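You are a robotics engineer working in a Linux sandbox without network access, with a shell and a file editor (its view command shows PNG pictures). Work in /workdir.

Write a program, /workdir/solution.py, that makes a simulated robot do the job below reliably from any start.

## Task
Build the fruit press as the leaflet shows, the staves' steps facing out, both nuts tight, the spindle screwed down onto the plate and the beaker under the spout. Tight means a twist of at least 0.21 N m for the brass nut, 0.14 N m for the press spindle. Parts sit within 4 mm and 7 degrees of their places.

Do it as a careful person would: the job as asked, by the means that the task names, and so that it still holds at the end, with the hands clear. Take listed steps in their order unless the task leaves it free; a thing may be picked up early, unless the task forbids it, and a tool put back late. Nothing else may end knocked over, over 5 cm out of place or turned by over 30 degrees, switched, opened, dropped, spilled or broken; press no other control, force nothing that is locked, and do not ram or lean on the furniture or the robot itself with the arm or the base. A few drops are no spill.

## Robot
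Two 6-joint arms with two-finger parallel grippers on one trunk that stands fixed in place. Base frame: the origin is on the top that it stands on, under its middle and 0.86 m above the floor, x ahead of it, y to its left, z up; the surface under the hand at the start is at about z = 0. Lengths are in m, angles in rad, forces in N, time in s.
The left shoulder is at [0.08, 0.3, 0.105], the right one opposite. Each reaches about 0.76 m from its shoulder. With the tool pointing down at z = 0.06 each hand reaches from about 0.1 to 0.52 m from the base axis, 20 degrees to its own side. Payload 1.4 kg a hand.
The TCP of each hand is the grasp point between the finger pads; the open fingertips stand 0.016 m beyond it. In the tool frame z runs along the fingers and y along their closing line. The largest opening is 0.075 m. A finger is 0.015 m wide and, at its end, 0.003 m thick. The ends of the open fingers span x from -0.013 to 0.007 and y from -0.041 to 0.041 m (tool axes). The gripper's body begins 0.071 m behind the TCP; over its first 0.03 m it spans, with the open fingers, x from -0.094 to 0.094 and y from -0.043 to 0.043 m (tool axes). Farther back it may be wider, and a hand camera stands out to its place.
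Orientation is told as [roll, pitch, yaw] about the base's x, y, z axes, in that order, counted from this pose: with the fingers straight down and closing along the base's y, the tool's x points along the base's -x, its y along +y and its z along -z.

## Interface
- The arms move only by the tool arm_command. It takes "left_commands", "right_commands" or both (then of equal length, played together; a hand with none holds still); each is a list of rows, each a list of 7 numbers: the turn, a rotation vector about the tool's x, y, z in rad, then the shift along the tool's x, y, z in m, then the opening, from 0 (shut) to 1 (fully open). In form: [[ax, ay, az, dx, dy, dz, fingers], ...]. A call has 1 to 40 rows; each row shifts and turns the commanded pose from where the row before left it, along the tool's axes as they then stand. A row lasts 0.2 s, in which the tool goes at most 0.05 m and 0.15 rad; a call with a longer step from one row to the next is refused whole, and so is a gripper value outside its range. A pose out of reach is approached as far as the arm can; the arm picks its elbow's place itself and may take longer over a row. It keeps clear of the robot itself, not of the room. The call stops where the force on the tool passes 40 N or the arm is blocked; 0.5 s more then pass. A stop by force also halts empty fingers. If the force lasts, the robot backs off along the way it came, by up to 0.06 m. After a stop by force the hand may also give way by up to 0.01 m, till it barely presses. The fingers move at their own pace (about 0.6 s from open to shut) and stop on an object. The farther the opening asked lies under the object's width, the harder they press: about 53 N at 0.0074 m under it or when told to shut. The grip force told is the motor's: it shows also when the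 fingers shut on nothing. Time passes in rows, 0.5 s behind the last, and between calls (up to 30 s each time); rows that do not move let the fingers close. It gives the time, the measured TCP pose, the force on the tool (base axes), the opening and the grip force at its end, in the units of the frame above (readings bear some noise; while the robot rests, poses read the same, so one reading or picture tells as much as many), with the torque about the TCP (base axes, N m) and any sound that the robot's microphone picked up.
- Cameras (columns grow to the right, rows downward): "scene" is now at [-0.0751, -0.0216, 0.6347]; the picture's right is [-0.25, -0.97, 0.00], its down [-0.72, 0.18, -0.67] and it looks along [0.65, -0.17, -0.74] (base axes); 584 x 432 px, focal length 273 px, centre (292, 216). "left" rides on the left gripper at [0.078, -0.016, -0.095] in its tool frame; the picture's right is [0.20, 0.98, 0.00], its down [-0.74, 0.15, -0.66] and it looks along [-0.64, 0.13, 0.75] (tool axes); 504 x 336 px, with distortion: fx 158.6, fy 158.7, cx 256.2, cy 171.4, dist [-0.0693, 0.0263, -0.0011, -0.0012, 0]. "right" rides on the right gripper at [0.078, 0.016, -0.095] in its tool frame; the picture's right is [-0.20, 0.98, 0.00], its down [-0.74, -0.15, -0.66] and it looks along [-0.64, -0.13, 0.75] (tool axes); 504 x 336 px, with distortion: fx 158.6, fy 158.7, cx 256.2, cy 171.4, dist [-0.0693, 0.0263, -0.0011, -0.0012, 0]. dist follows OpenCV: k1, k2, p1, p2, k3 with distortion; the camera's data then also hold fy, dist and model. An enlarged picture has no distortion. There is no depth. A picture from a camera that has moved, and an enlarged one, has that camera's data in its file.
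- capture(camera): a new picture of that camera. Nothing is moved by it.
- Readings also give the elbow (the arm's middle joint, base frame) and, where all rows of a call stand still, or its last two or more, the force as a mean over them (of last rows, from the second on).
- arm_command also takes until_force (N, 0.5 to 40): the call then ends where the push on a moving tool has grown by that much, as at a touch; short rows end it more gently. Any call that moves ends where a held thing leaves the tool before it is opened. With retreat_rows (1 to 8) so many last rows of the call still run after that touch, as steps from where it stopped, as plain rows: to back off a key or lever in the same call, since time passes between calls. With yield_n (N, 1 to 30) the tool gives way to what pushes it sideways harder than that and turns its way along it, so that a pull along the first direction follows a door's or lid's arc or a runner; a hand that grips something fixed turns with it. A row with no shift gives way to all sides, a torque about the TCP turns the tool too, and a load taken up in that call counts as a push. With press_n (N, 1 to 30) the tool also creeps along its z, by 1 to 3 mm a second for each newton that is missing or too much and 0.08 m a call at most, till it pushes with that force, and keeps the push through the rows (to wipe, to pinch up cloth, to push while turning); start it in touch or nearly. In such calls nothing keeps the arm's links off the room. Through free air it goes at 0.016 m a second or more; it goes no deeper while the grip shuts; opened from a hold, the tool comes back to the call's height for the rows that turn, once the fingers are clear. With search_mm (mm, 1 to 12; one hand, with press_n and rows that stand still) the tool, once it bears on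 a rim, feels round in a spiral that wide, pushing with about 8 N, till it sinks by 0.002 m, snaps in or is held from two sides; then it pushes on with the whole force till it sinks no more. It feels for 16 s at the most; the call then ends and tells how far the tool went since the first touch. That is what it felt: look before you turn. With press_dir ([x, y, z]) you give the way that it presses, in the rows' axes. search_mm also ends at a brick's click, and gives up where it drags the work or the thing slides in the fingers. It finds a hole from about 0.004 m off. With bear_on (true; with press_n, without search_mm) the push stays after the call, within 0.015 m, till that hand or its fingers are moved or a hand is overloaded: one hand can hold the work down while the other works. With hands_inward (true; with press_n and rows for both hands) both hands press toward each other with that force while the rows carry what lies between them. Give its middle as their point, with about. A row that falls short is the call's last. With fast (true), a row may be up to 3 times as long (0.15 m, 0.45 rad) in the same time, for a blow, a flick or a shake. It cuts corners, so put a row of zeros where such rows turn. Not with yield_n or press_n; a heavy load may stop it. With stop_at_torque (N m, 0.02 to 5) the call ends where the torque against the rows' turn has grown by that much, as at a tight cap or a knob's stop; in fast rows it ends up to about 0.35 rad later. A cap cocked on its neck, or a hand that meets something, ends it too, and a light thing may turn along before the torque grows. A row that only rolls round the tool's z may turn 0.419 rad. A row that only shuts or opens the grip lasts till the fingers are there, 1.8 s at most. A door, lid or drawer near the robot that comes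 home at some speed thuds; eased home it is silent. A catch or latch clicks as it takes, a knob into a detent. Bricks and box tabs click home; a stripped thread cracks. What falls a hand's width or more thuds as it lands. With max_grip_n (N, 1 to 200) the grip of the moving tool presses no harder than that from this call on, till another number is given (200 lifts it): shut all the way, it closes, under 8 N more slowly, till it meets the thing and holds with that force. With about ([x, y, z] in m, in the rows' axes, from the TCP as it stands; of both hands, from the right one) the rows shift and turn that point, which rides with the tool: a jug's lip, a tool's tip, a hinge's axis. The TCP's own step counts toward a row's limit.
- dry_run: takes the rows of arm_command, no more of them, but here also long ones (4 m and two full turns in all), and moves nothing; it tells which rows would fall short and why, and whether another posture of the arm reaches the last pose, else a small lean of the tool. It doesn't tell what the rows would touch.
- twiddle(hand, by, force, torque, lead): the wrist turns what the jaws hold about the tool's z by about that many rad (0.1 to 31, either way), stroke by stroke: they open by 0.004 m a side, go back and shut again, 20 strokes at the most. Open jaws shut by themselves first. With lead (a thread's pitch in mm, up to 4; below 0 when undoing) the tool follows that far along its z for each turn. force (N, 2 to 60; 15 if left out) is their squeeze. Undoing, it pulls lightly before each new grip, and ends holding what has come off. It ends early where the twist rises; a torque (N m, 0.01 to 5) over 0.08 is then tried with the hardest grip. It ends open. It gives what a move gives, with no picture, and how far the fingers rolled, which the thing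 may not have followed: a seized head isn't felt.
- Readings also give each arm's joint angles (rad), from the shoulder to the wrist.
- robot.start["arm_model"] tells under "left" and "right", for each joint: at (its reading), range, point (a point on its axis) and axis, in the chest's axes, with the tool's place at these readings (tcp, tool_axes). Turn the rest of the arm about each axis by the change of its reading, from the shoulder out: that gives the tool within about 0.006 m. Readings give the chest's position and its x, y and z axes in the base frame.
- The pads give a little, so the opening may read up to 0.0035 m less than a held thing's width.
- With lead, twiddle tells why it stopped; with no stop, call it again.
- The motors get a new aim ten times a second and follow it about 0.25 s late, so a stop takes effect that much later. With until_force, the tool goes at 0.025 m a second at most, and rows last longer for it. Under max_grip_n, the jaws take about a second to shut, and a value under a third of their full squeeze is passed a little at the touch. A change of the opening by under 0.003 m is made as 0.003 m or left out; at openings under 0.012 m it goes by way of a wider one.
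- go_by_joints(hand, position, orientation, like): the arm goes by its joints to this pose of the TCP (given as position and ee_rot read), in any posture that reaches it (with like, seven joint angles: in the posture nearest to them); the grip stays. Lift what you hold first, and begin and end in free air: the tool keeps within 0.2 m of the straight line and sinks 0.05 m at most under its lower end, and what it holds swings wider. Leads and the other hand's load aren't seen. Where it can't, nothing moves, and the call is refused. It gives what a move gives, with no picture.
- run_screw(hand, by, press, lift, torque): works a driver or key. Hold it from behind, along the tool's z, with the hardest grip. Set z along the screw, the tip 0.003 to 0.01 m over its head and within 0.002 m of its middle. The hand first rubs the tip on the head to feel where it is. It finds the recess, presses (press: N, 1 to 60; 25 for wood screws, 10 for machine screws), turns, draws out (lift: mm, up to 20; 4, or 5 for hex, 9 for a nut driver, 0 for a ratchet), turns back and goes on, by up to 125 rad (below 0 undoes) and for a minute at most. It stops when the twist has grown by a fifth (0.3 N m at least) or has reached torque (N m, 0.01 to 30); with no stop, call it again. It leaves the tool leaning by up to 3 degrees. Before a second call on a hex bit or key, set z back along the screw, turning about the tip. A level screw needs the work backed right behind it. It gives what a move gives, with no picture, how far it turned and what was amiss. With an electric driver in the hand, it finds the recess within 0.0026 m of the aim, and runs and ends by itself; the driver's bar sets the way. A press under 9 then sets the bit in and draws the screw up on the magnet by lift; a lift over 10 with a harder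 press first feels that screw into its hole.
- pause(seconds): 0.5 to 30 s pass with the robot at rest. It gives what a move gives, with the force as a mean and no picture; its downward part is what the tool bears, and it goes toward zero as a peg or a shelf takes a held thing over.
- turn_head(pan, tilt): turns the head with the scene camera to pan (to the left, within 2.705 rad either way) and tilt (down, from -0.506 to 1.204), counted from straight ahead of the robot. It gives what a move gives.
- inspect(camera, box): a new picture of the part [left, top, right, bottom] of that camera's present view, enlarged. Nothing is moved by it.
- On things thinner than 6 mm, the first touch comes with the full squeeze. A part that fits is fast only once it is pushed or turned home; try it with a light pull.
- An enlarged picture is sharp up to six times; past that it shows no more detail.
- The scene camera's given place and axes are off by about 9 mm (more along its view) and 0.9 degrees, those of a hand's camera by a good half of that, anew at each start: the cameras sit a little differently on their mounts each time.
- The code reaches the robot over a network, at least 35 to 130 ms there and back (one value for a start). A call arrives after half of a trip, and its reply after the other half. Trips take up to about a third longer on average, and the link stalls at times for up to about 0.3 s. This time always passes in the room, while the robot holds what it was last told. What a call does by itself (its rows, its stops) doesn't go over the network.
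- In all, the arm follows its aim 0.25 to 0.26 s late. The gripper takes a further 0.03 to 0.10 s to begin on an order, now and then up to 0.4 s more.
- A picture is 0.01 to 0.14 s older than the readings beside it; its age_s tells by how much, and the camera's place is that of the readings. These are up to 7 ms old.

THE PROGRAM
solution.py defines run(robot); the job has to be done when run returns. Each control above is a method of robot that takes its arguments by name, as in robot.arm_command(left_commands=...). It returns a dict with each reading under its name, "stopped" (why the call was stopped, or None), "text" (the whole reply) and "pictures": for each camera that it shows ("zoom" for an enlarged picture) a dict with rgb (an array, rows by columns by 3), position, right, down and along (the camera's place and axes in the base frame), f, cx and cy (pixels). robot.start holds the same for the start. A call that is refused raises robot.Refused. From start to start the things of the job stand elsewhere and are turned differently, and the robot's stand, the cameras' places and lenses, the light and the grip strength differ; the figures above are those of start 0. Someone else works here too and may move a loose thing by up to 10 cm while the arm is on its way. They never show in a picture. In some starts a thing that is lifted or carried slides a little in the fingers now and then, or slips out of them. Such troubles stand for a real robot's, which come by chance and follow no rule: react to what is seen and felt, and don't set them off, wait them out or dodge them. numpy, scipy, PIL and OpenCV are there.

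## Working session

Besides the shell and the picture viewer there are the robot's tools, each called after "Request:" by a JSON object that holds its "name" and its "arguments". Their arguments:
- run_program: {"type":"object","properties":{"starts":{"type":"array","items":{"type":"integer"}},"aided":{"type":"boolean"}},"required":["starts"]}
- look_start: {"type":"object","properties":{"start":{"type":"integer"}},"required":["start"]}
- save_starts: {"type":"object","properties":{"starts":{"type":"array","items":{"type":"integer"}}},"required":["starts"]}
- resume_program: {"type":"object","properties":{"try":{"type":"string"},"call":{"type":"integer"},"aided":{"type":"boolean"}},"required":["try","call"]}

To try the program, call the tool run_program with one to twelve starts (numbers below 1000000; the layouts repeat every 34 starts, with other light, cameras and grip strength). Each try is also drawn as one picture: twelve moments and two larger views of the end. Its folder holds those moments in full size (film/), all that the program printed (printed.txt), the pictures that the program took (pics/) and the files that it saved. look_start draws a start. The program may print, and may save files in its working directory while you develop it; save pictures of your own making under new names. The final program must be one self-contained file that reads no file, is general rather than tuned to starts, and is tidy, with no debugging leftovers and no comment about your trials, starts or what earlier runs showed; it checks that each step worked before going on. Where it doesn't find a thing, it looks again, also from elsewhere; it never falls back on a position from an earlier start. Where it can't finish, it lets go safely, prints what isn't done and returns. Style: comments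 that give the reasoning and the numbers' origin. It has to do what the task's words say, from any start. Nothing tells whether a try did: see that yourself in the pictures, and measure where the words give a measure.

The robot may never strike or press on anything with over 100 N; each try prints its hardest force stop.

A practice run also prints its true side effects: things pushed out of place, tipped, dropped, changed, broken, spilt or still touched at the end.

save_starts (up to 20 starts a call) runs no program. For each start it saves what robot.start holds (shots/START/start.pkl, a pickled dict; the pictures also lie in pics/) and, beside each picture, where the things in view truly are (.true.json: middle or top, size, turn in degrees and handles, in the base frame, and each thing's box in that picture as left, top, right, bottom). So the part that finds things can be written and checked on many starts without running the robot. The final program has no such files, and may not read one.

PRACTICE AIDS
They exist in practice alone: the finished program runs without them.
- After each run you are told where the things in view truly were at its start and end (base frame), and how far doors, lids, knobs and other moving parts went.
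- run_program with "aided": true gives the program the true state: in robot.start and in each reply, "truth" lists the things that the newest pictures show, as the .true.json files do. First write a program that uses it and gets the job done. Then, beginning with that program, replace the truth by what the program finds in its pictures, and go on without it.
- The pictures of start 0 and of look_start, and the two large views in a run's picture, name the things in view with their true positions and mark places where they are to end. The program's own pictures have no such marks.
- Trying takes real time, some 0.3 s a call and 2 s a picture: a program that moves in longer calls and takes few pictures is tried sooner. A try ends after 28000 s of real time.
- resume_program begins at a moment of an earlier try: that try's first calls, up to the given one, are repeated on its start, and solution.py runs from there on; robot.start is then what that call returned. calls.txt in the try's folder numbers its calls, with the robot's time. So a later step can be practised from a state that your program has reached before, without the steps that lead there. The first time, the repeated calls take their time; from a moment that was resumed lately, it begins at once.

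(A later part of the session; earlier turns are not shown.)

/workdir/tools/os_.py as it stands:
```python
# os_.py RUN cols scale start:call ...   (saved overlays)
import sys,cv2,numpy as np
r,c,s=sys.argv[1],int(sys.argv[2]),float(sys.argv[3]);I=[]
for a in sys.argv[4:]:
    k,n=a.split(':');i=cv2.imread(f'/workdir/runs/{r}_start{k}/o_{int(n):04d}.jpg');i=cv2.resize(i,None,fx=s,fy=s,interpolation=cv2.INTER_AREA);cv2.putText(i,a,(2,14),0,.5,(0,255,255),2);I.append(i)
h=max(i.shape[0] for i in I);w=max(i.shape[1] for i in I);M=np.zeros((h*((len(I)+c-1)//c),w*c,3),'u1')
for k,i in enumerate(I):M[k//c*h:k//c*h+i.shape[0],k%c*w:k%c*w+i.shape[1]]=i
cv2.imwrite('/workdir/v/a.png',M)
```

View /workdir/v/a.png

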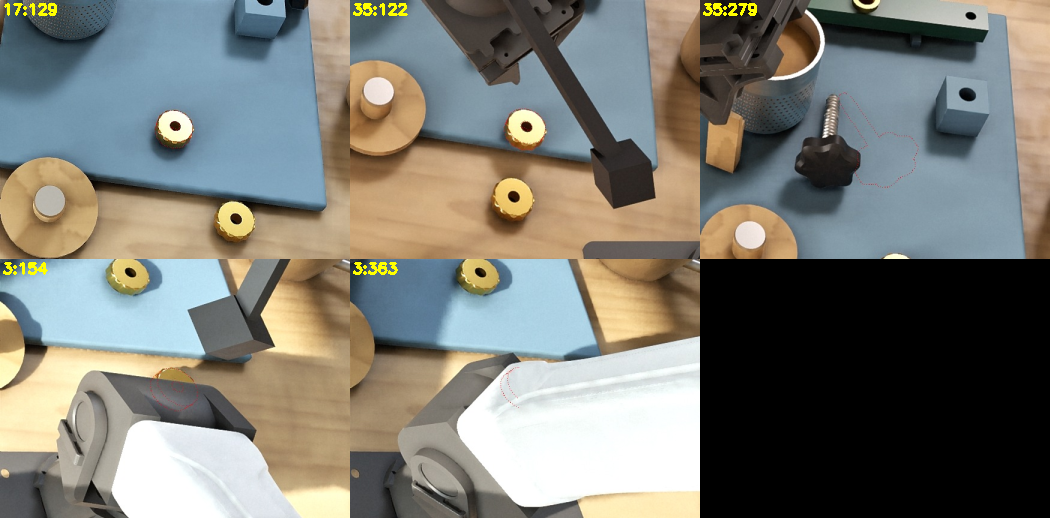

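```bash
cd /workdir && tools/lg 015 2 283 303 140 "look|PLAN|shut|TROU|let_go"; echo; tools/lg 015 2 735 758 140 "look|PLAN|shut|TROU|let_go"; echo;  tools/lg 015 12 222 245 140 | grep -v slide
```

```text
283 l let_go<set_down 2 at [113.4 110.7 70.3] F [1.6 -2.0 2.1] w 24.0 0.0 
286 look sl stave 0.62/206 | 0.82 0.72 [ 0.6 0.3 -0.6 0.8 -0.8 -1.9]
287 PLAN stave 0 right score 0.39 home w 9 tilt 45 [ 3. 0. 73.]
291 look sr stave 0.72/187 | 0.83 0.86 [-0.6 -0.4 0.9 -1.6 0.7 2.2]
294 look r stave 0.60/32 | 0.89 0.89 0.45 0.79 [-0. -0.1 0. -0.2 -0.2 0.3]
303 r shut<grasp 1 {'max_grip_n': 200} at [109.9 109.7 70.4] F [-1.0 -1.4 2.3] w 13.8 51.2 
303 TROUBLE the fingers missed the stave

736 look sr stand 0.75/1100 stave 0.73/162 | 0.62 0.75 0.78 0.75 0.70 [ 0. -0. -0. 0.2 0.1 0.2] [-0. 0. -0. 0. 0. -0.]
741 look sr stand 0.76/1097 stave 0.73/146 | 0.72 0.78 0.83 0.71 0.77 [-0.1 0. -0.1 0.1 -0.4 -0. ] [-0.2 0. 0. 0. -0.2 -0.1]
742 r let_go<finish 2 at [-39.8 28.1 146.6] F [0.7 1.3 1.7] w 16.8 0.1 
745 look sr stand 0.76/1012 stave 0.71/187 | 0.86 0.81 0.84 0.88 0.79 0.71 [ 0. 0.1 0. -0.6 0.3 0. ] [ 0.1 0. 0.2 -0.4 0.3 0.2]
747 PLAN stave 0 left score 0.27 spot [305. 116.2 12. ] w 24 tilt 50 [ 2. 0. 72.]
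751 look sl stave 0.53/151 | 0.74 [-1.3 -5.5 9.6 10.4 15.9 -0.6]
755 look l stave 0.38/75 | 0.22 0.90 0.86 [-0.1 -1.1 2.4 7.7 3.3 -1.9]
758 l shut<grasp 1 {'max_grip_n': 200} at [84.6 85. 67.8] F [1.6 -0.3 0.0] w 0.0 39.4 
758 TROUBLE the fingers missed the stave

224 look sl stave 0.66/175 | 0.80 0.74 0.87 0.81 0.71 [ 0.1 -0.2 0.1 0. 0.1 0.1]
224 PLAN stave 4 left score 0.19 spot [143.8 65.1 0. ] w 23 tilt 40 [ 2. 0.1 71.4]
225 l travel<set_down 32 at [-224.6 -98.8 27. ] F [1.7 0.5 0.5] w 23.0 58.2 
227 look sl stave 0.70/163 | 0.87 0.73 0.60 0.70 [-0.6 1.1 -0.4 -1. -0.7 0.1]
238 l sink 1 at [-225. -102.3 9.3] F [0.3 1.0 9.6] w 23.0 57.9 
238 SINK [-3. 2.] behind 3.1
239 l sink 1 at [-225.3 -102.6 9.3] F [2.1 1.0 12.0] w 23.0 58.0 
239 SINK [-3. 2.] behind 3.0
240 l let_go<set_down 2 at [-226.9 -101.3 80.6] F [0.7 -0.6 0.6] w 39.0 0.1 
243 look sl MISSING stave 0.20/166 | [-0. -0. 0. -0. 0. 0.]
245 look sl MISSING stave 0.15/193 | [ 0. 0. 0. -0. 0. 0.]
245 TROUBLE the stave is not where it should be
```

```bash
cd /workdir && python tools/os_.py 015 2 0.7 2:291 2:294 2:751 2:755 12:227 12:243; awk '$1>=228 && $1<=242' runs/015_start12/log.txt | cut -c1-200 | sed 's/  */ /g; s/ M \[[^]]*\]//; s/ [0-9]*\/[0-9]*\/[0-9]* / /' | grep -v miss; awk '$1>=292 && $1<=303' runs/015_start2/log.txt | cut -c1-200 | sed 's/  */ /g; s/ M \[[^]]*\]//; s/ [0-9]*\/[0-9]*\/[0-9]* / /' | grep -v miss; tools/lg 015 2 304 420 120 "PLAN|TROU|SEARCH|SEAT"
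```

```text
228 l slide<_ 1 at [-225.2 -99.2 17.9] lead [ 0.3 0.3 -0.2 -2.2 0.8 -6.2] F [0.7, -0.2, 1.0] w 23.0 57.7 
229 l slide<_ 1 at [-225.4 -101.4 10.3] lead [ 0.5 -0.1 -0.1 -1.2 2.1 -7.5] F [1.1, 1.6, 3.3] w 23.0 57.6 
230 l slide<_ 1 at [-224.8 -102. 9.8] lead [ 1. -0.4 -0.1 -0.7 3.6 -13.4] F [0.9, 0.0, 7.2] w 23.0 58.3 
231 l slide<_ 1 at [-225. -102. 9.5] lead [ 1.6 -0.6 -0.3 -0.1 4.6 -16.7] F [3.7, 1.7, 10.5] w 23.0 58.2 
232 l slide<_ 1 at [-225.6 -102.2 9.3] lead [ 2.5 -0.8 -0.4 1.7 5.6 -19.9] F [1.4, 1.1, 10.9] w 23.0 57.7 
233 l slide<_ 1 at [-225.7 -102.1 9.2] lead [ 3. -1.1 -0.4 3.3 6.6 -22.4] F [1.9, 1.2, 9.5] w 23.0 58.3 
234 l slide<_ 1 at [-225.2 -102. 9.3] lead [ 3.1 -1.2 -0.5 3.7 6.7 -22.4] F [1.5, 1.0, 11.5] w 23.0 57.7 
235 l slide<_ 1 at [-224.9 -101.8 9.2] lead [ 3.2 -1.3 -0.7 3.6 6.5 -22.2] F [0.5, 0.6, 10.4] w 23.0 57.9 
236 l slide<_ 1 at [-224.4 -101.9 9.3] lead [ 3.4 -1.2 -0.8 3.4 6.5 -22.3] F [0.8, 1.6, 10.7] w 23.0 58.2 
237 l slide<_ 1 at [-224.5 -101.8 9.2] lead [ 3.5 -1.3 -0.9 3.3 6.5 -22.3] F [0.0, 1.2, 9.8] w 23.0 57.7 
238 l sink<_ 1 at [-225. -102.3 9.3] lead [ 3.1 -1.2 -0.9 2.6 5.6 -22.2] F [0.3, 1.0, 9.6] w 23.0 57.9 
238 SINK [-3. 2.] behind 3.1
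239 l sink<_ 1 at [-225.3 -102.6 9.3] lead [ 2.7 -1.1 -0.9 2.3 5. -22.4] F [2.1, 1.0, 12.0] w 23.0 58.0 
239 SINK [-3. 2.] behind 3.0
240 l let_go<set_down 2 at [-226.9 -101.3 80.6] lead [ 0.7 -0.2 -0.3 0.3 0.4 -7.9] F [0.7, -0.6, 0.6] w 39.0 0.1 
241 l slide<_ 4 at [-228.4 -100.1 107.5] lead [-0.4 -1. -0.3 1.4 -0.8 3.1] F [-0.3, -0.9, -1.2] w 39.0 0.1 
292 r slide<_ 1 at [110.5 111.1 85.5] lead [-0.7 0.1 0.1 1.2 -0. -3.5] F [0.1, -0.6, 1.1] w 23.7 0.1 
293 r slide<_ 1 at [111.6 112.4 81.7] lead [-1. 0.3 0.3 0.8 -0.9 -5.6] F [-0.3, 0.2, 0.4] w 23.7 0.0 
294 look r stave 0.60/32 | 0.89 0.89 0.45 0.79 [-0. -0.1 0. -0.2 -0.2 0.3]
295 r slide<_ 1 at [110.6 111.1 70. ] lead [-0.8 0.2 0.4 1.1 -0.5 -2. ] F [1.5, 0.5, 0.2] w 23.7 0.1 
296 r slide<_ 1 at [110.6 111.1 69.9] lead [-0.8 0.2 0.6 1.6 -0.3 0.1] F [0.0, -0.3, -0.2] w 23.7 0.1 
297 r slide<_ 1 at [109.9 110.2 70.1] lead [-0.4 -0.1 0.6 2.3 1.6 2. ] F [0.8, 0.5, 0.5] w 23.7 0.0 
298 r slide<_ 1 at [110.5 110.9 71.2] lead [-0.2 -0.2 0.4 3.1 1.3 2.6] F [-2.0, -0.9, -0.8] w 23.7 0.0 
299 r slide<_ 1 at [112.2 112.7 74.1] lead [-0.3 0.1 0.1 1.8 -0. 0.7] F [0.0, -1.1, 0.5] w 23.7 0.1 
300 r slide<_ 1 at [112.3 112.7 74. ] lead [-0.2 0.2 -0.1 1.1 -1.4 0.2] F [-1.1, -1.5, -0.2] w 23.7 0.0 
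301 r slide<_ 1 at [112.1 112.5 73.5] lead [-0.3 0.3 -0. 0.3 -2. 0. ] F [1.1, 1.2, 0.5] w 23.7 0.1 
302 r slide<_ 1 at [110.5 110.9 70.5] lead [ 0.1 -0.1 -0.1 1.1 -1.3 3.1] F [-0.1, -0.3, -1.1] w 23.7 0.0 
303 r shut<grasp 1 {'max_grip_n': 200} at [109.9 109.7 70.4] lead [ 0.6 -0.2 -0.1 1.2 0.7 3. ] F [-1.0, -1.4, 2.3] w 13.8 51.2 
310 SEARCH stave 2 0.52 [397.2 -49.9 -1.2] lean 5
311 PLAN stave 9 left score 0.31 spot [316.9 53.3 12. ] w 9 tilt 35 [ 3. 0. 73.]
323 PLAN stave 9 left score 0.32 spot [443.1 -63.8 0. ] w 8 tilt 35 [ 3.2 -1.1 73. ]
338 PLAN stave 9 right score 0.29 home w 9 tilt 30 [ 3. 0. 73.]
350 PLAN stave 9 right score 0.44 spot [ 441.2 -220.3 0. ] w 8 tilt 30 [ 3.1 -0.2 71.2]
364 PLAN stave 9 right score 0.44 home w 9 tilt 60 [ 3. 0. 73.]
376 PLAN stave 9 right score 0.81 home w 8 tilt 60 [ 3.1 0. 73.6]
396 SEAT stave [-0.1 -0.2 0. 0.1 -0.4 0.1]
398 PLAN stave 0 left score 0.21 spot [312.3 57.7 12. ] w 24 tilt 30 [ 2. 0. 72.]
407 TROUBLE the left arm is too short
409 PLAN stave 4 right score 0.62 spot [303.5 50.7 12. ] w 9 tilt 30 [ 3. 0. 73.]
```

View /workdir/v/a.png

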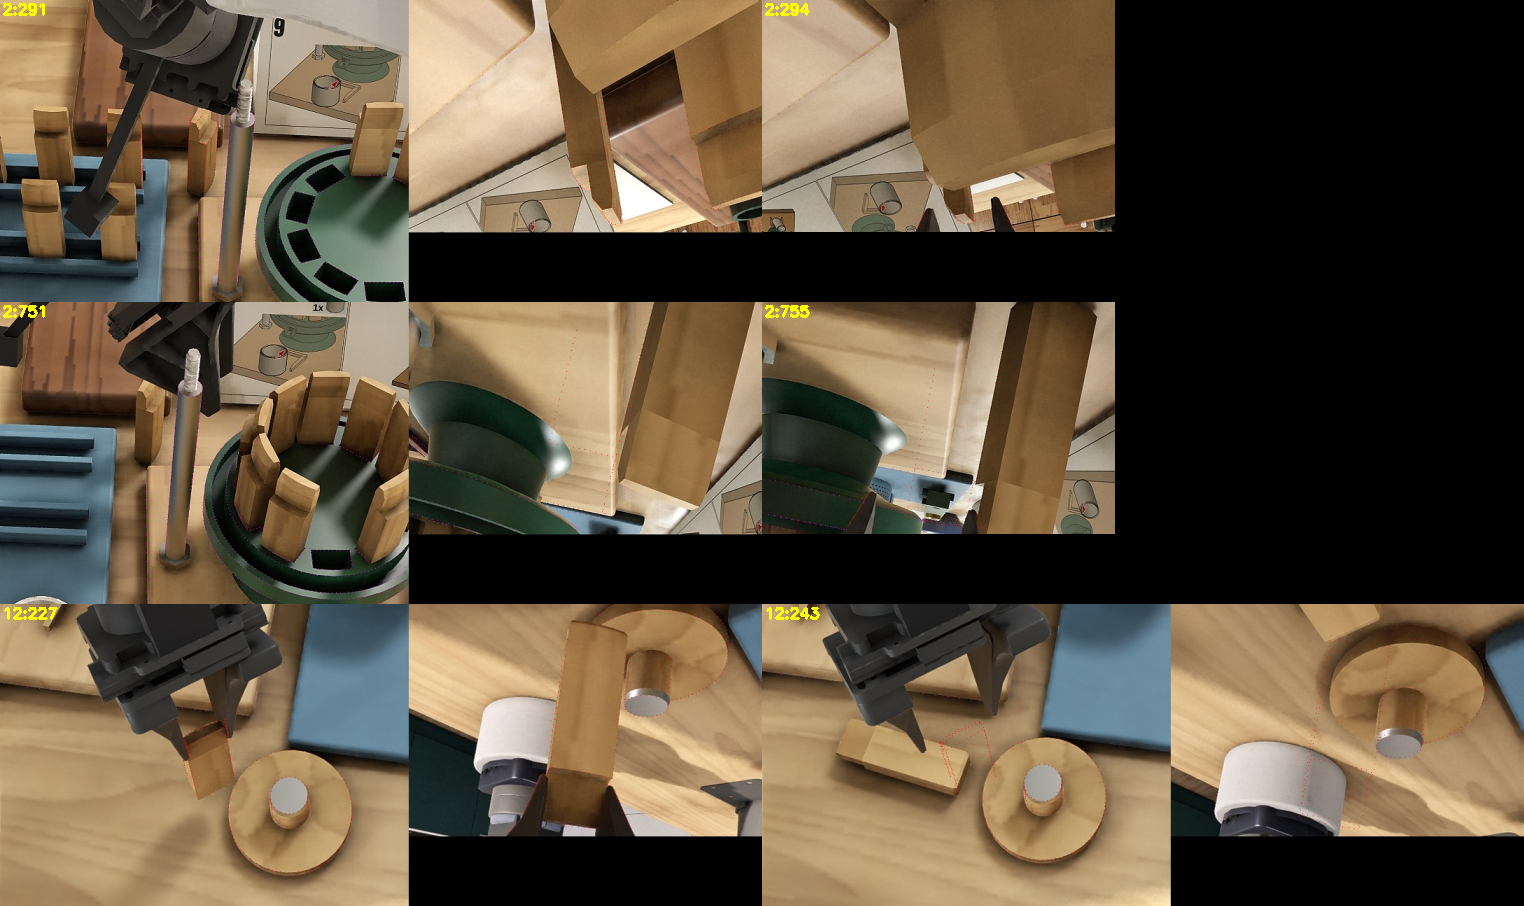

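```bash
cd /workdir && tools/lg 015 12 745 1080 125 "PLAN|TROU|JOINT|SEAT|let_go|MISS" | awk 'NR<16 || NR>38'; tools/lg 015 12 780 803 130 | head -34
```

```text
755 JOINT 0.6 stave [ 3.4 0.5 0.8 -0.8 -0.3 15.4] pinch [-3.1 -0.2 50.8]
758 JOINT 0.2 stave [ 1. 0.1 0.5 1. -0.8 28. ] pinch [-3. -0.2 50.7]
768 JOINT 0.6 stave [-0.4 0.5 0.7 1.4 0.2 14.3] pinch [-1.9 -0.5 51.6]
771 JOINT 0.2 stave [-0.3 -0.5 0.5 0.4 -0.7 24.9] pinch [-2.6 -0.4 51.1]
779 JOINT 0.6 stave [ 0.2 0.9 0.8 0.1 -0.3 13.9] pinch [-1.2 -0.4 52.1]
782 JOINT 0.2 stave [ 0.4 0.3 -0.6 -0.1 -0.8 22.9] pinch [-1.4 -0.3 51.8]
795 JOINT 0.6 stave [ 1.8 1. -0.5 -1.8 -0.9 13.4] pinch [-0.5 -0.2 52.5]
800 JOINT 0.2 stave [ 0.4 -1.5 -2.6 -0.2 -0.4 17.7] pinch [-4.6 -0.5 49.6]
814 JOINT 0.6 stave [-0.7 1.8 0.8 -0.2 0.1 16.9] pinch [-4.7 -0.8 49.2]
818 JOINT 0.2 stave [ 0.7 -0.3 -0.4 -0.8 -0.2 17.1] pinch [-4.9 -0.9 49.2]
832 JOINT 0.6 stave [ 0.9 0.9 0.9 1.1 -0. 16.6] pinch [-4.5 -1. 49.3]
836 JOINT 0.2 stave [-1.2 0.2 -1. -0.5 -0.2 21.6] pinch [-4.9 -1.2 49.2]
850 JOINT 0.6 stave [-0.5 1.3 0.3 0.4 -0.1 17. ] pinch [-5. -1. 49.1]
855 look lr MISSING stave 0.43/123 | [ 0. -0. -0. 0. 0. 0.] [ 0. 0. -0. 0. 0. 0.]
857 JOINT 0.2 stave [-0.8 -0.5 0. -1.6 -0.4 18.2] pinch [-5.9 -1. 48.5]
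1074 look s MISSING stave 0.43/44 | [ 0. 0. -0. -0. 0. -0.]
780 l slide 1 at [-55.1 0.4 92.4] F [-0.1 -1.7 -0.8] w 23.0 57.9 
781 l slide 1 at [-51.9 0.3 98.3] F [-0.6 -0.9 -0.2] w 23.0 58.0 
782 look l stand 0.68/459 stave 0.47/42 | 0.88 0.76 0.82 0.75 0.67 0.89 [-0. -0.1 0.1 0.5 0.6 0.6] [-0.6 -0.8 0.2 0.9 -0.7 0.2]
782 JOINT 0.2 stave [ 0.4 0.3 -0.6 -0.1 -0.8 22.9] pinch [-1.4 -0.3 51.8]
783 l slide 1 at [-48.8 -1. 101. ] F [-4.0 0.2 2.7] w 23.0 58.3 
784 l slide 1 at [-48.4 -1. 101.1] F [-2.3 -1.0 1.9] w 23.0 58.0 
785 l slide 1 at [-47.9 -0.5 101.2] F [-2.0 0.2 2.9] w 23.0 58.2 
786 l slide 1 at [-47.4 -0.1 101. ] F [-3.4 0.8 4.0] w 23.0 57.8 
787 l slide 1 at [-47.9 -0.7 100.3] F [-0.5 0.5 2.7] w 23.0 58.0 
788 l slide 1 at [-50. -0.3 95. ] F [-0.2 -0.1 -0.1] w 23.0 58.2 
789 l slide 1 at [-51.8 -0.2 89.8] F [0.3 -1.8 1.6] w 23.0 58.2 
790 l slide 1 at [-51.8 -0.3 89.8] F [-0.7 -1.2 -0.7] w 23.0 57.7 
791 l sink 3 at [-51.8 -0.2 89.6] F [-1.2 -1.2 2.0] w 23.0 57.9 
792 l sink 1 at [-52. -0.2 89.5] F [0.5 -2.8 -1.0] w 23.0 58.2 
792 SINK [-4.5 2. 0. ] behind 4.3
793 l sink 16 at [-47.6 -0.7 89.5] F [1.9 -3.2 0.3] w 23.0 58.1 
794 l sink 1 at [-50.3 -0.4 89.3] F [0.4 -2.0 -0.2] w 23.0 58.2 
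794 SINK [-8. 4. 6.] behind 8.0
795 look l stand 0.64/421 stave 0.45/43 | 0.78 0.82 0.71 0.71 0.68 0.91 [ 0.3 -0.1 -0. 0.3 0.7 0.3] [ 0.3 2. 0. -2.7 0.4 -0.7]
795 JOINT 0.6 stave [ 1.8 1. -0.5 -1.8 -0.9 13.4] pinch [-0.5 -0.2 52.5]
796 l slide 1 at [-57.3 0.1 89.4] F [4.3 -3.2 -4.7] w 23.0 58.3 
797 l slide 1 at [-57.8 0.6 90.1] F [0.9 -0.6 -2.6] w 23.0 58.3 
798 r travel<attend 11 at [ -26.3 -148.6 195.3] F [-1.8 -1.0 -0.3] w 16.7 0.1 
800 look lr stand 0.61/724 stave 0.45/120 | 0.72 0.21 0.75 0.72 0.61 0.90 [-0.1 0.3 -0.3 -2.6 -1. 0.6] [-0.2 -2.2 -2. 4.4 -2.2 2.9
800 JOINT 0.2 stave [ 0.4 -1.5 -2.6 -0.2 -0.4 17.7] pinch [-4.6 -0.5 49.6]
801 l slide 1 at [-50.6 0.6 97.6] F [-0.2 -0.9 -2.6] w 23.0 57.9 
802 l slide 1 at [-51.6 0.5 99.3] F [0.6 -1.0 -0.1] w 23.0 57.8 
803 l slide 1 at [-51.5 0.5 99.4] F [-0.1 -0.3 -0.2] w 23.0 57.9 
```

```bash
cd /workdir && tools/lg 015 12 700 755 125 "PLAN|TROU|JOINT|SEAT|let_go|MISS";tools/lg 015 12 860 1075 125 "PLAN|TROU|SEAT|let_go"; ls runs/015_start12/o_0{7[2-9],8[0-1]}* runs/015_start12/o_10[5-7]* | sed 's/.*o_//' | tr '\n' ' '; python tools/os_.py 015 2 0.8 12:755 12:795 12:800 12:1074
```

```text
701 PLAN stave 6 right score 0.84 home w 8 tilt 46 [ 3.3 1.4 72.9]
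705 JOINT 1 stave [ 0. 0.1 0.7 -0.3 -0.1 37.3] pinch [ 3.2 0.3 73. ]
710 JOINT 0.2 stave [-0.4 1. 0.4 0.7 -0.9 17.2] pinch [ 3.2 0.3 73. ]
719 JOINT 0.6 stave [ 0.1 -0.4 -0.4 -0.3 0.2 -0.1] pinch [ 3.2 0.3 73. ]
720 r let_go<finish 2 at [-39. 28.6 147.2] F [1.5 2.2 0.3] w 16.7 0.1 
724 SEAT stave [-0. -0. -0.1 -0.3 0.1 -0.2]
726 PLAN stave 4 left score 0.05 home w 24 tilt 80 [-3. 0. 50.]
738 PLAN stave 4 left score 0.39 home w 23 tilt 81 [-3.6 0.1 50.4]
740 JOINT 1 stave [-1. -0.4 1. -2.1 2.1 32.8] pinch [-3. 0.1 50.8]
743 JOINT 0.2 stave [-1.6 0. 0.2 0.7 -0.1 22.6] pinch [-2.1 -0. 51.4]
755 JOINT 0.6 stave [ 3.4 0.5 0.8 -0.8 -0.3 15.4] pinch [-3.1 -0.2 50.8]
907 TROUBLE the stave does not go in
908 PLAN stave 4 left score 0.09 home w 23 tilt 79 [-5.6 -1.1 48.7]
1069 l let_go<finish 2 at [-65.3 4.3 136.4] F [1.0 0.3 -0.4] w 31.9 0.0 
0724.jpg 0730.jpg 0733.jpg 0738.jpg 0740.jpg 0743.jpg 0755.jpg 0758.jpg 0768.jpg 0771.jpg 0779.jpg 0782.jpg 0795.jpg 0800.jpg 0814.jpg 0818.jpg 1066.jpg 1072.jpg 1074.jpg 
```

View /workdir/v/a.png

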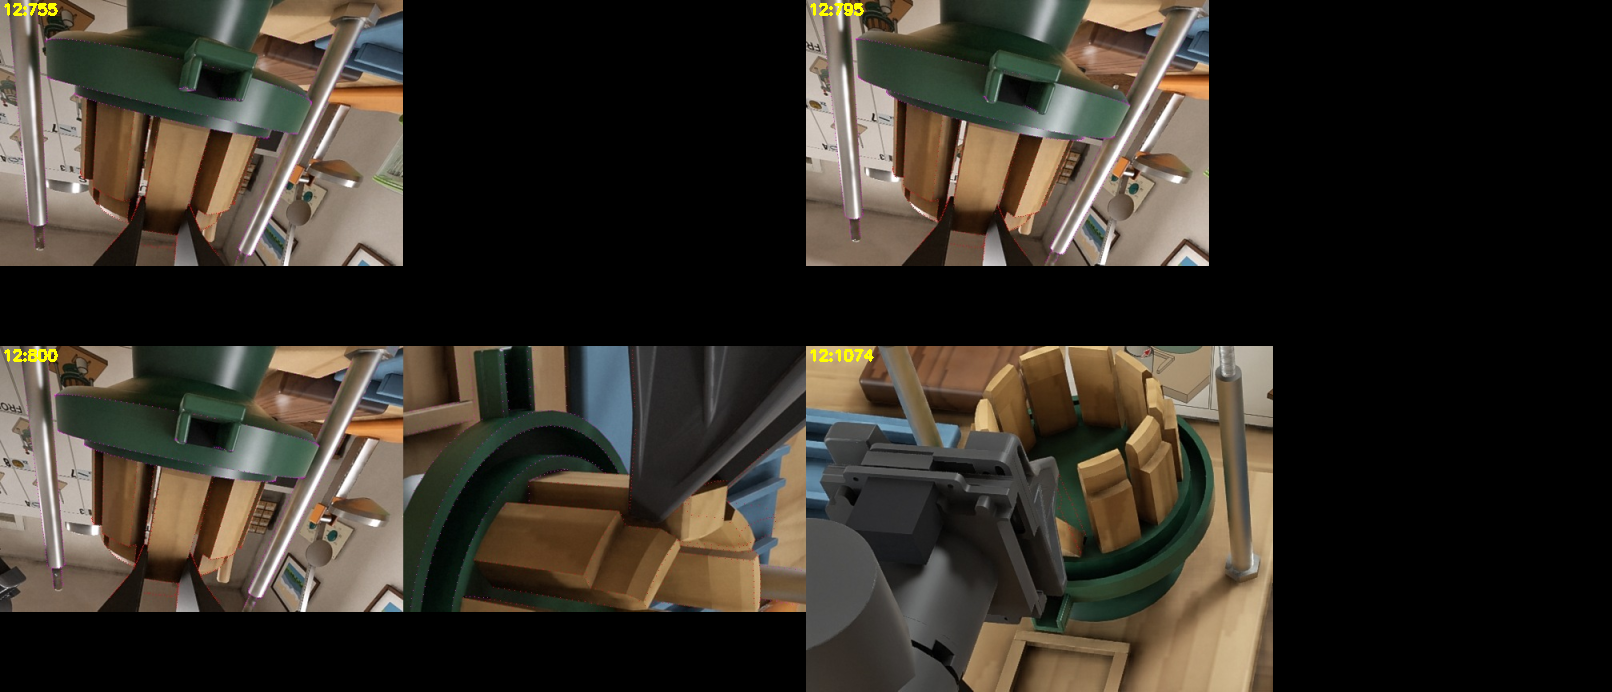

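```bash
cd /workdir && for k in 2 3 11 16 18; do echo "== $k"; awk '/PLAN hoop/{f=1} /MARK hoop/{f=0} f' runs/015_start$k/log.txt | grep -E "JOINT|SEAT|PLAN" | sed 's/  */ /g; s/ [0-9]*\/[0-9]*\/[0-9]* / /' | cut -c1-100 | grep -v "JOINT 1 hoop.* [34][0-9]\.[0-9]*\] p"; done
```

```text
== 2
1147 PLAN hoop 10 right score 0.75 home w 8 tilt 30 [ -0. -69. 8.]
1160 PLAN hoop 10 right score 0.89 home w 8 tilt 30 [ -0.6 -68.3 8. ]
1168 JOINT 0.2 hoop [ 0.5 0.1 179.1 -2.2 -1. 23.8] pinch [ -0.2 -68.1 7.9]
1186 JOINT 0.6 hoop [ -0.2 2.2 179.8 0.6 -1.1 4.1] pinch [ -0.1 -68.1 7.9]
1209 JOINT 1 hoop [ -0.5 2.2 179.3 0.2 -1. 4.4] pinch [-0.4 68.5 7.5]
1226 JOINT 0.6 hoop [ -1.1 3.6 179.7 0.6 -0.9 3.4] pinch [-0.3 68.6 7.4]
1241 JOINT 0.6 hoop [ -1.5 2.3 179.6 0.4 -1.2 2.2] pinch [-0.3 68.8 7.3]
1246 JOINT 0.6 hoop [ -1.9 1.3 179.4 -0.3 -1.4 1.3] pinch [-0.3 69.2 7.7]
1250 SEAT hoop [ -0.1 0. 179. -0. -1.1 -0.8]
== 3
764 PLAN hoop 10 right score 0.68 home w 8 tilt 35 [ -0. -69. 8.]
783 PLAN hoop 10 right score 0.75 home w 8 tilt 35 [ 0.3 -69.5 3.9]
786 JOINT 1 hoop [ -0.8 -0.1 179.6 -2.1 1.4 37. ] pinch [ 0.4 -69.2 3.8]
790 JOINT 0.2 hoop [ 0.4 -0.5 179.7 -0.2 0.4 23.5] pinch [ 0.4 -69.3 3.8]
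812 JOINT 0.6 hoop [ -1.6 3.6 179.7 0.8 -0.2 8.1] pinch [ 0.3 -69.3 3.8]
824 JOINT 0.6 hoop [ -2.5 4.8 179.8 1.7 -1.3 5.7] pinch [ 0.4 -69.4 3.9]
844 JOINT 1 hoop [ -2.7 5. 179.7 1.4 -0.6 5.7] pinch [-0.7 69.5 6.5]
861 JOINT 0.6 hoop [ -3.9 4.5 179.9 0.6 -0.8 5.6] pinch [-0.5 69.7 6.4]
878 JOINT 0.6 hoop [ -4.1 3.5 -179.9 0.2 0.1 4.9] pinch [-0.4 69.7 6.4]
895 JOINT 0.6 hoop [ -4.7 3.2 180. -0. 0. 4.9] pinch [-0.3 69.9 6.8]
911 JOINT 1 hoop [ -2.5 0.1 179.3 1.5 -2.9 2.4] pinch [ 0.4 -68.6 7.6]
922 JOINT 0.6 hoop [ -3.4 2.7 179.6 0.4 -1.3 4. ] pinch [ 0.4 -68.5 7.4]
939 JOINT 1 hoop [ -2.7 0.8 179.4 1.2 -2.9 2.7] pinch [ 0. 69.4 8.5]
955 JOINT 0.6 hoop [ -3.4 2. 179.4 0.3 -1.7 3.4] pinch [-0. 69.4 8.5]
972 JOINT 0.6 hoop [ -3.6 1.9 178.9 -0.4 -1.3 3.2] pinch [-0. 69.6 8.5]
989 JOINT 0.6 hoop [ -3.9 3. 179. -0.5 -0.1 4.2] pinch [ 0. 69.5 8.6]
1011 JOINT 1 hoop [ -2.3 0.3 179.2 1.1 -2.4 2.3] pinch [-0. 68.2 9.6]
1028 JOINT 0.6 hoop [ -3.3 2.1 179.3 0.6 -0.7 3.4] pinch [-0.1 68.2 9.6]
1045 JOINT 0.6 hoop [ -3.7 2.5 179.2 -0.1 -0.3 3.8] pinch [-0.2 68.3 9.6]
1062 JOINT 0.6 hoop [ -3.9 2.4 179.1 -0.2 -0.3 3.9] pinch [-0.2 68.3 9.9]
1067 SEAT hoop [ -2.5 0.3 179.3 1. -2.3 2.3]
== 11
739 PLAN hoop 10 left score 0.96 home w 8 tilt 30 [ -0. -69. 8.]
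752 PLAN hoop 10 left score 0.97 home w 7 tilt 30 [ 0.2 -69.6 6.9]
756 JOINT 1 hoop [ 0. -0.1 179.7 2. 1.3 38. ] pinch [ 0.2 -69.3 6.8]
761 JOINT 0.2 hoop [ 0. -0.5 179.6 -0.4 0.7 23.1] pinch [ 0.2 -69.4 6.8]
781 JOINT 0.6 hoop [ -1.2 4.3 -178.8 1.2 -2.1 7.5] pinch [ 0.2 -69.8 7. ]
787 JOINT 0.6 hoop [ -1.6 5.3 -178.4 1. -2.2 6.9] pinch [ 0.2 -70. 7.5]
807 JOINT 1 hoop [ -1.4 5.4 -178.1 0.8 -2.1 6.9] pinch [ 0.2 69.3 6.7]
814 JOINT 0.6 hoop [ -1.2 3.5 -178.6 0.9 -1.9 4.9] pinch [ 0.2 69.5 6.6]
817 JOINT 0.6 hoop [ -0.9 2.3 -178.4 0.9 -1.1 2.3] pinch [ 0.2 69.7 6.7]
821 JOINT 0.6 hoop [ -0.7 1.4 -178.6 0.6 -1.8 1.3] pinch [ 0.2 69.9 7. ]
828 SEAT hoop [ -0.4 -0. -178.5 0.9 -3. 0.2]
== 16
636 PLAN hoop 10 right score 0.53 home w 8 tilt 45 [ -0. -69. 8.]
649 PLAN hoop 10 right score 0.88 home w 7 tilt 45 [ 0.1 -69.7 7. ]
656 JOINT 0.2 hoop [ 0.4 0.2 -179.7 0.9 0.1 25.2] pinch [ 0.1 -69.9 6.9]
674 JOINT 0.6 hoop [ -1.4 3.3 179.3 0.7 -0.6 6.2] pinch [ 0.1 -70.1 7. ]
680 JOINT 0.6 hoop [ -1.8 3.8 179.4 1. -1. 5.3] pinch [ 0. -70.3 7. ]
701 JOINT 1 hoop [ -2.3 3.2 179. 0.6 -0.5 5.1] pinch [-0.5 69.6 8.1]
718 JOINT 0.6 hoop [ -2.1 3.8 178.7 1.4 -0.3 4.3] pinch [-0.4 69.9 8. ]
734 JOINT 0.6 hoop [ -2.7 2.1 178.7 0.6 -0.7 2.9] pinch [-0.3 70.2 7.9]
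748 JOINT 0.6 hoop [ -2.7 1.3 178.2 -0.5 -1.2 2.2] pinch [-0.2 70.2 8.3]
753 SEAT hoop [ -1.5 -0.3 178.4 0.8 -2.7 1.4]
== 18
614 PLAN hoop 10 left score 0.65 home w 8 tilt 40 [ -0. -69. 8.]
626 PLAN hoop 10 left score 0.79 home w 7 tilt 40 [ -0.2 -71. 7.7]
635 JOINT 0.2 hoop [-0.5 -0.3 0.3 -1.5 0.6 21.6] pinch [ -0.2 -70.3 8. ]
659 JOINT 0.6 hoop [ 1.5 1.8 -0.1 -0.7 0.1 5.4] pinch [ -0.2 -70.3 8.1]
676 JOINT 0.6 hoop [ 2.1 2.2 -0.3 -0.6 -0. 2.6] pinch [ -0.1 -70.4 8. ]
689 JOINT 0.6 hoop [ 2.4 1.2 -0.4 -0.2 -0.3 2.1] pinch [ -0. -71. 8.5]
694 SEAT hoop [ 0.8 1.9 -0.4 -1.1 0.3 1.7]
```

```bash
cd /workdir && tools/lg 015 2 1590 2330 135 "PLAN|TROU|SEAT|SEARCH" ; tools/lg 015 19 1010 1017 135 "look|shut"; python tools/os_.py 015 2 0.7 19:1013 19:1027
```

```text
1592 PLAN nut 17 right score 0.60 home w 28 tilt 45 [ 0. 0. 12.]
1608 PLAN nut 17 right score 0.90 home w 27 tilt 45 [ 1.1 -0.2 15.9]
1764 TROUBLE the nut does not catch its thread
1764 PLAN nut 17 right score 0.88 home w 27 tilt 45 [ 1.1 -0.1 15.9]
1921 TROUBLE the nut does not catch its thread
1921 PLAN nut 17 right score 0.62 spot [267.1 120. 12. ] w 27 tilt 45 [ 1.4 -0.5 15.8]
1923 TROUBLE the right arm did not get there
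1923 PLAN nut 17 right score 0.61 spot [303. 97.8 12. ] w 27 tilt 45 [ 1.4 -0.5 15.8]
1940 TROUBLE the nut is not where it should be
1946 SEARCH nut 2 0.60 [292.8 105.6 12.3] lean 3
1948 PLAN nut 17 left score 0.77 home w 28 tilt 50 [ 0. 0. 12.]
1960 PLAN nut 17 left score 0.81 home w 29 tilt 49 [-0.1 -0.5 12. ]
1991 SEAT nut [ 0.3 -0.4 9.3 0.2 -0.1 7.1]
2125 TROUBLE the left arm was stopped: stopped in row 9 (left hand): the torque grew by the amount asked; the commanded pose is now the
2160 PLAN spindle 15 right score 0.12 home w 50 tilt 50 [-0. 0. 83.]
2177 PLAN spindle 15 right score 0.87 spot [ 262.8 -397.9 17.9] w 46 tilt 47 [ 0.2 -1. 81.9]
2194 TROUBLE the spindle is not where it should be
2199 SEARCH spindle 2 0.00 [ 265.9 -397.1 14.2] lean 77
2211 SEARCH spindle 12 0.65 [ 275.2 -379. 13.2] lean 75
2214 SEARCH spindle 2 0.44 [ 274. -377.8 14.7] lean 74
2215 TROUBLE the right arm did not get there
2220 SEARCH spindle 2 0.56 [ 274.5 -376.4 16.5] lean 76
2222 PLAN spindle 15 right score 0.11 spot [ 285.9 -353.2 17.9] w 50 tilt 70 [ 0. 0. 83.]
2240 PLAN spindle 15 right score 0.87 spot [ 347.5 -313.7 17.9] w 47 tilt 70 [-1.7 -0.2 84.1]
2255 PLAN spindle 15 right score 0.85 home w 50 tilt 60 [ 0. 0. 83.]
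2266 PLAN spindle 15 right score 0.91 home w 46 tilt 59 [ 0.5 -0.2 83.1]
2301 SEAT spindle [ -0. -0.3 -20. 0.4 0.8 17.2]
2303 TROUBLE the right arm did not get there
1012 look r nut 0.39/121 | 0.86 0.83 [ 0.1 -0. 0. 0.4 -0.6 0.1]
1015 look r nut 0.35/124 | 0.76 0.89 [-0.1 -0.2 -0. 0.1 -0.3 -0.1]
1017 r shut<grasp 1 {'max_grip_n': 200} at [-186.9 -274.7 17.5] F [-0.1 0.5 0.0] w 13.9 49.8 [ WARN:0@0.008] global loadsave.cpp:275 findDecoder imread_('/workdir/runs/015_start19/o_1013.jpg'): can't open/read file: check file path/integrity
Traceback (most recent call last):
  File "/workdir/tools/os_.py", line 5, in <module>
    k,n=a.split(':');i=cv2.imread(f'/workdir/runs/{r}_start{k}/o_{int(n):04d}.jpg');i=cv2.resize(i,None,fx=s,fy=s,interpolation=cv2.INTER_AREA);cv2.putText(i,a,(2,14),0,.5,(0,255,255),2);I.append(i)
                                                                                      ~~~~~~~~~~^^^^^^^^^^^^^^^^^^^^^^^^^^^^^^^^^^^^^^^^^^^^^^^
cv2.error: OpenCV(4.12.0) /io/opencv/modules/imgproc/src/resize.cpp:4208: error: (-215:Assertion failed) !ssize.empty() in function 'resize'
```

View /workdir/v/a.png

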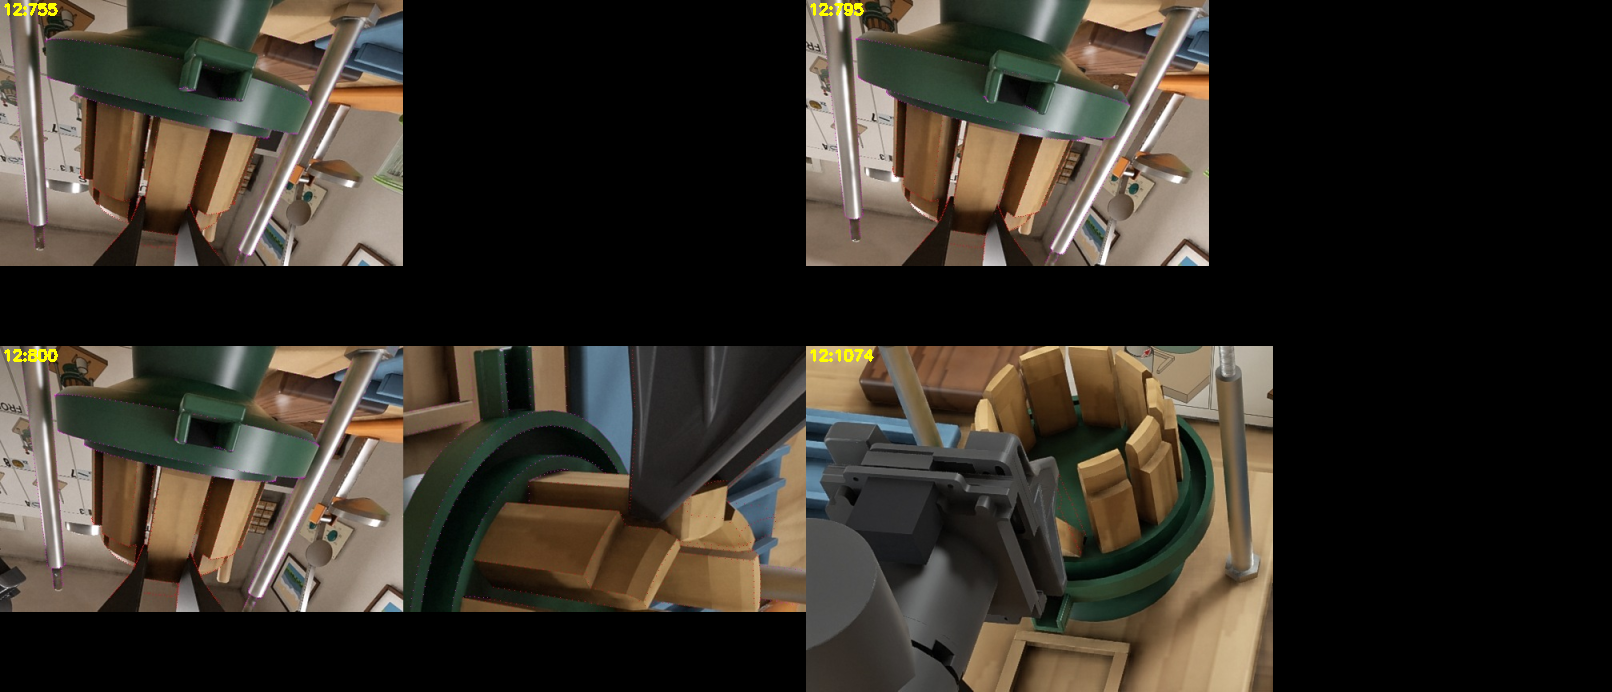

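```bash
cd /workdir && tools/lg 015 2 1592 1645 150 "look|shut|JOINT|body" | sed 's/ | .*//' | head -22; tools/lg 015 2 1921 1940 220 "travel|look|let_go" | sed 's/ | .*//'; python tools/os_.py 015 3 0.5 19:104 19:1012 19:1027 2:1608 2:1940 2:2194
```

```text
1592 look s spindle 0.42/88
1594 look r nut 0.70/136
1597 look r nut 0.73/134
1598 r slide 1 at [-197.3 -299.8 16.9] F [-0.5 -0.3 1.6] w 42.9 0.1 right hand out of reach approached as far as the arm can: row 1 (row 1: the arm wo
1599 r slide 1 at [-197.2 -299.5 16.2] F [-0.3 -0.6 0.6] w 42.9 0.1 right hand out of reach approached as far as the arm can: row 1 (row 1: the arm wo
1606 r shut<grasp 1 {'max_grip_n': 200} at [-197.2 -300. 16.2] F [1.1 0.3 2.0] w 26.7 51.2 
1608 look r nut 0.81/119
1612 look slr stand 0.73/54 nut 0.62/245
1612 JOINT 1 nut [ 0.2 -2.3 90. -1.2 -11. 58.1] pinch [ 1.1 -0.1 15.8]
1617 look slr stand 0.75/151 nut 0.67/227
1617 JOINT 0.2 nut [ 0.6 -1.5 90.1 -0.3 -3.4 25.8] pinch [ 1. -0.1 15.9]
1629 look slr stand 0.73/173 nut 0.68/227
1629 JOINT 0.4 nut [ 0.3 -1. 90.3 -1.6 -3.8 23. ] pinch [ 1. -0.1 15.9]
1633 look slr stand 0.76/211 nut 0.65/216
1633 JOINT 0.4 nut [ 0.4 -0.7 90.4 -0.7 -3.1 12.4] pinch [ 1.4 -0.3 15.8]
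1637 look slr stand 0.73/90 nut 0.63/188
1637 JOINT 0.4 nut [ 0.9 -2.5 9.9 -3.4 -8.7 34.8] pinch [ 1.2 -0.3 15.8]
1641 look slr stand 0.68/7 nut 0.62/258
1641 JOINT 0.4 nut [ 0.7 -2.6 9.8 -3.4 -8.6 79.1] pinch [ 1.1 -0.3 15.8]
1922 l travel<park 9 at [-140.4 380.9 250.1] F [-0.1 -0.3 1.2] w 16.8 0.0 
1923 r travel<set_down 24 at [-92.8 258.7 74.4] F [0.7 -0.1 0.0] w 26.7 51.4 
1924 r travel<set_down 8 at [-58. 240.1 66.2] F [2.1 0.4 0.7] w 26.7 51.0 
1925 look r nut 0.82/122
1938 r let_go<set_down 2 at [-57.9 237.3 77.9] F [0.8 -1.1 -1.0] w 42.6 0.0 
1939 look r MISSING nut 0.32/129
1940 look r MISSING nut 0.39/118
```

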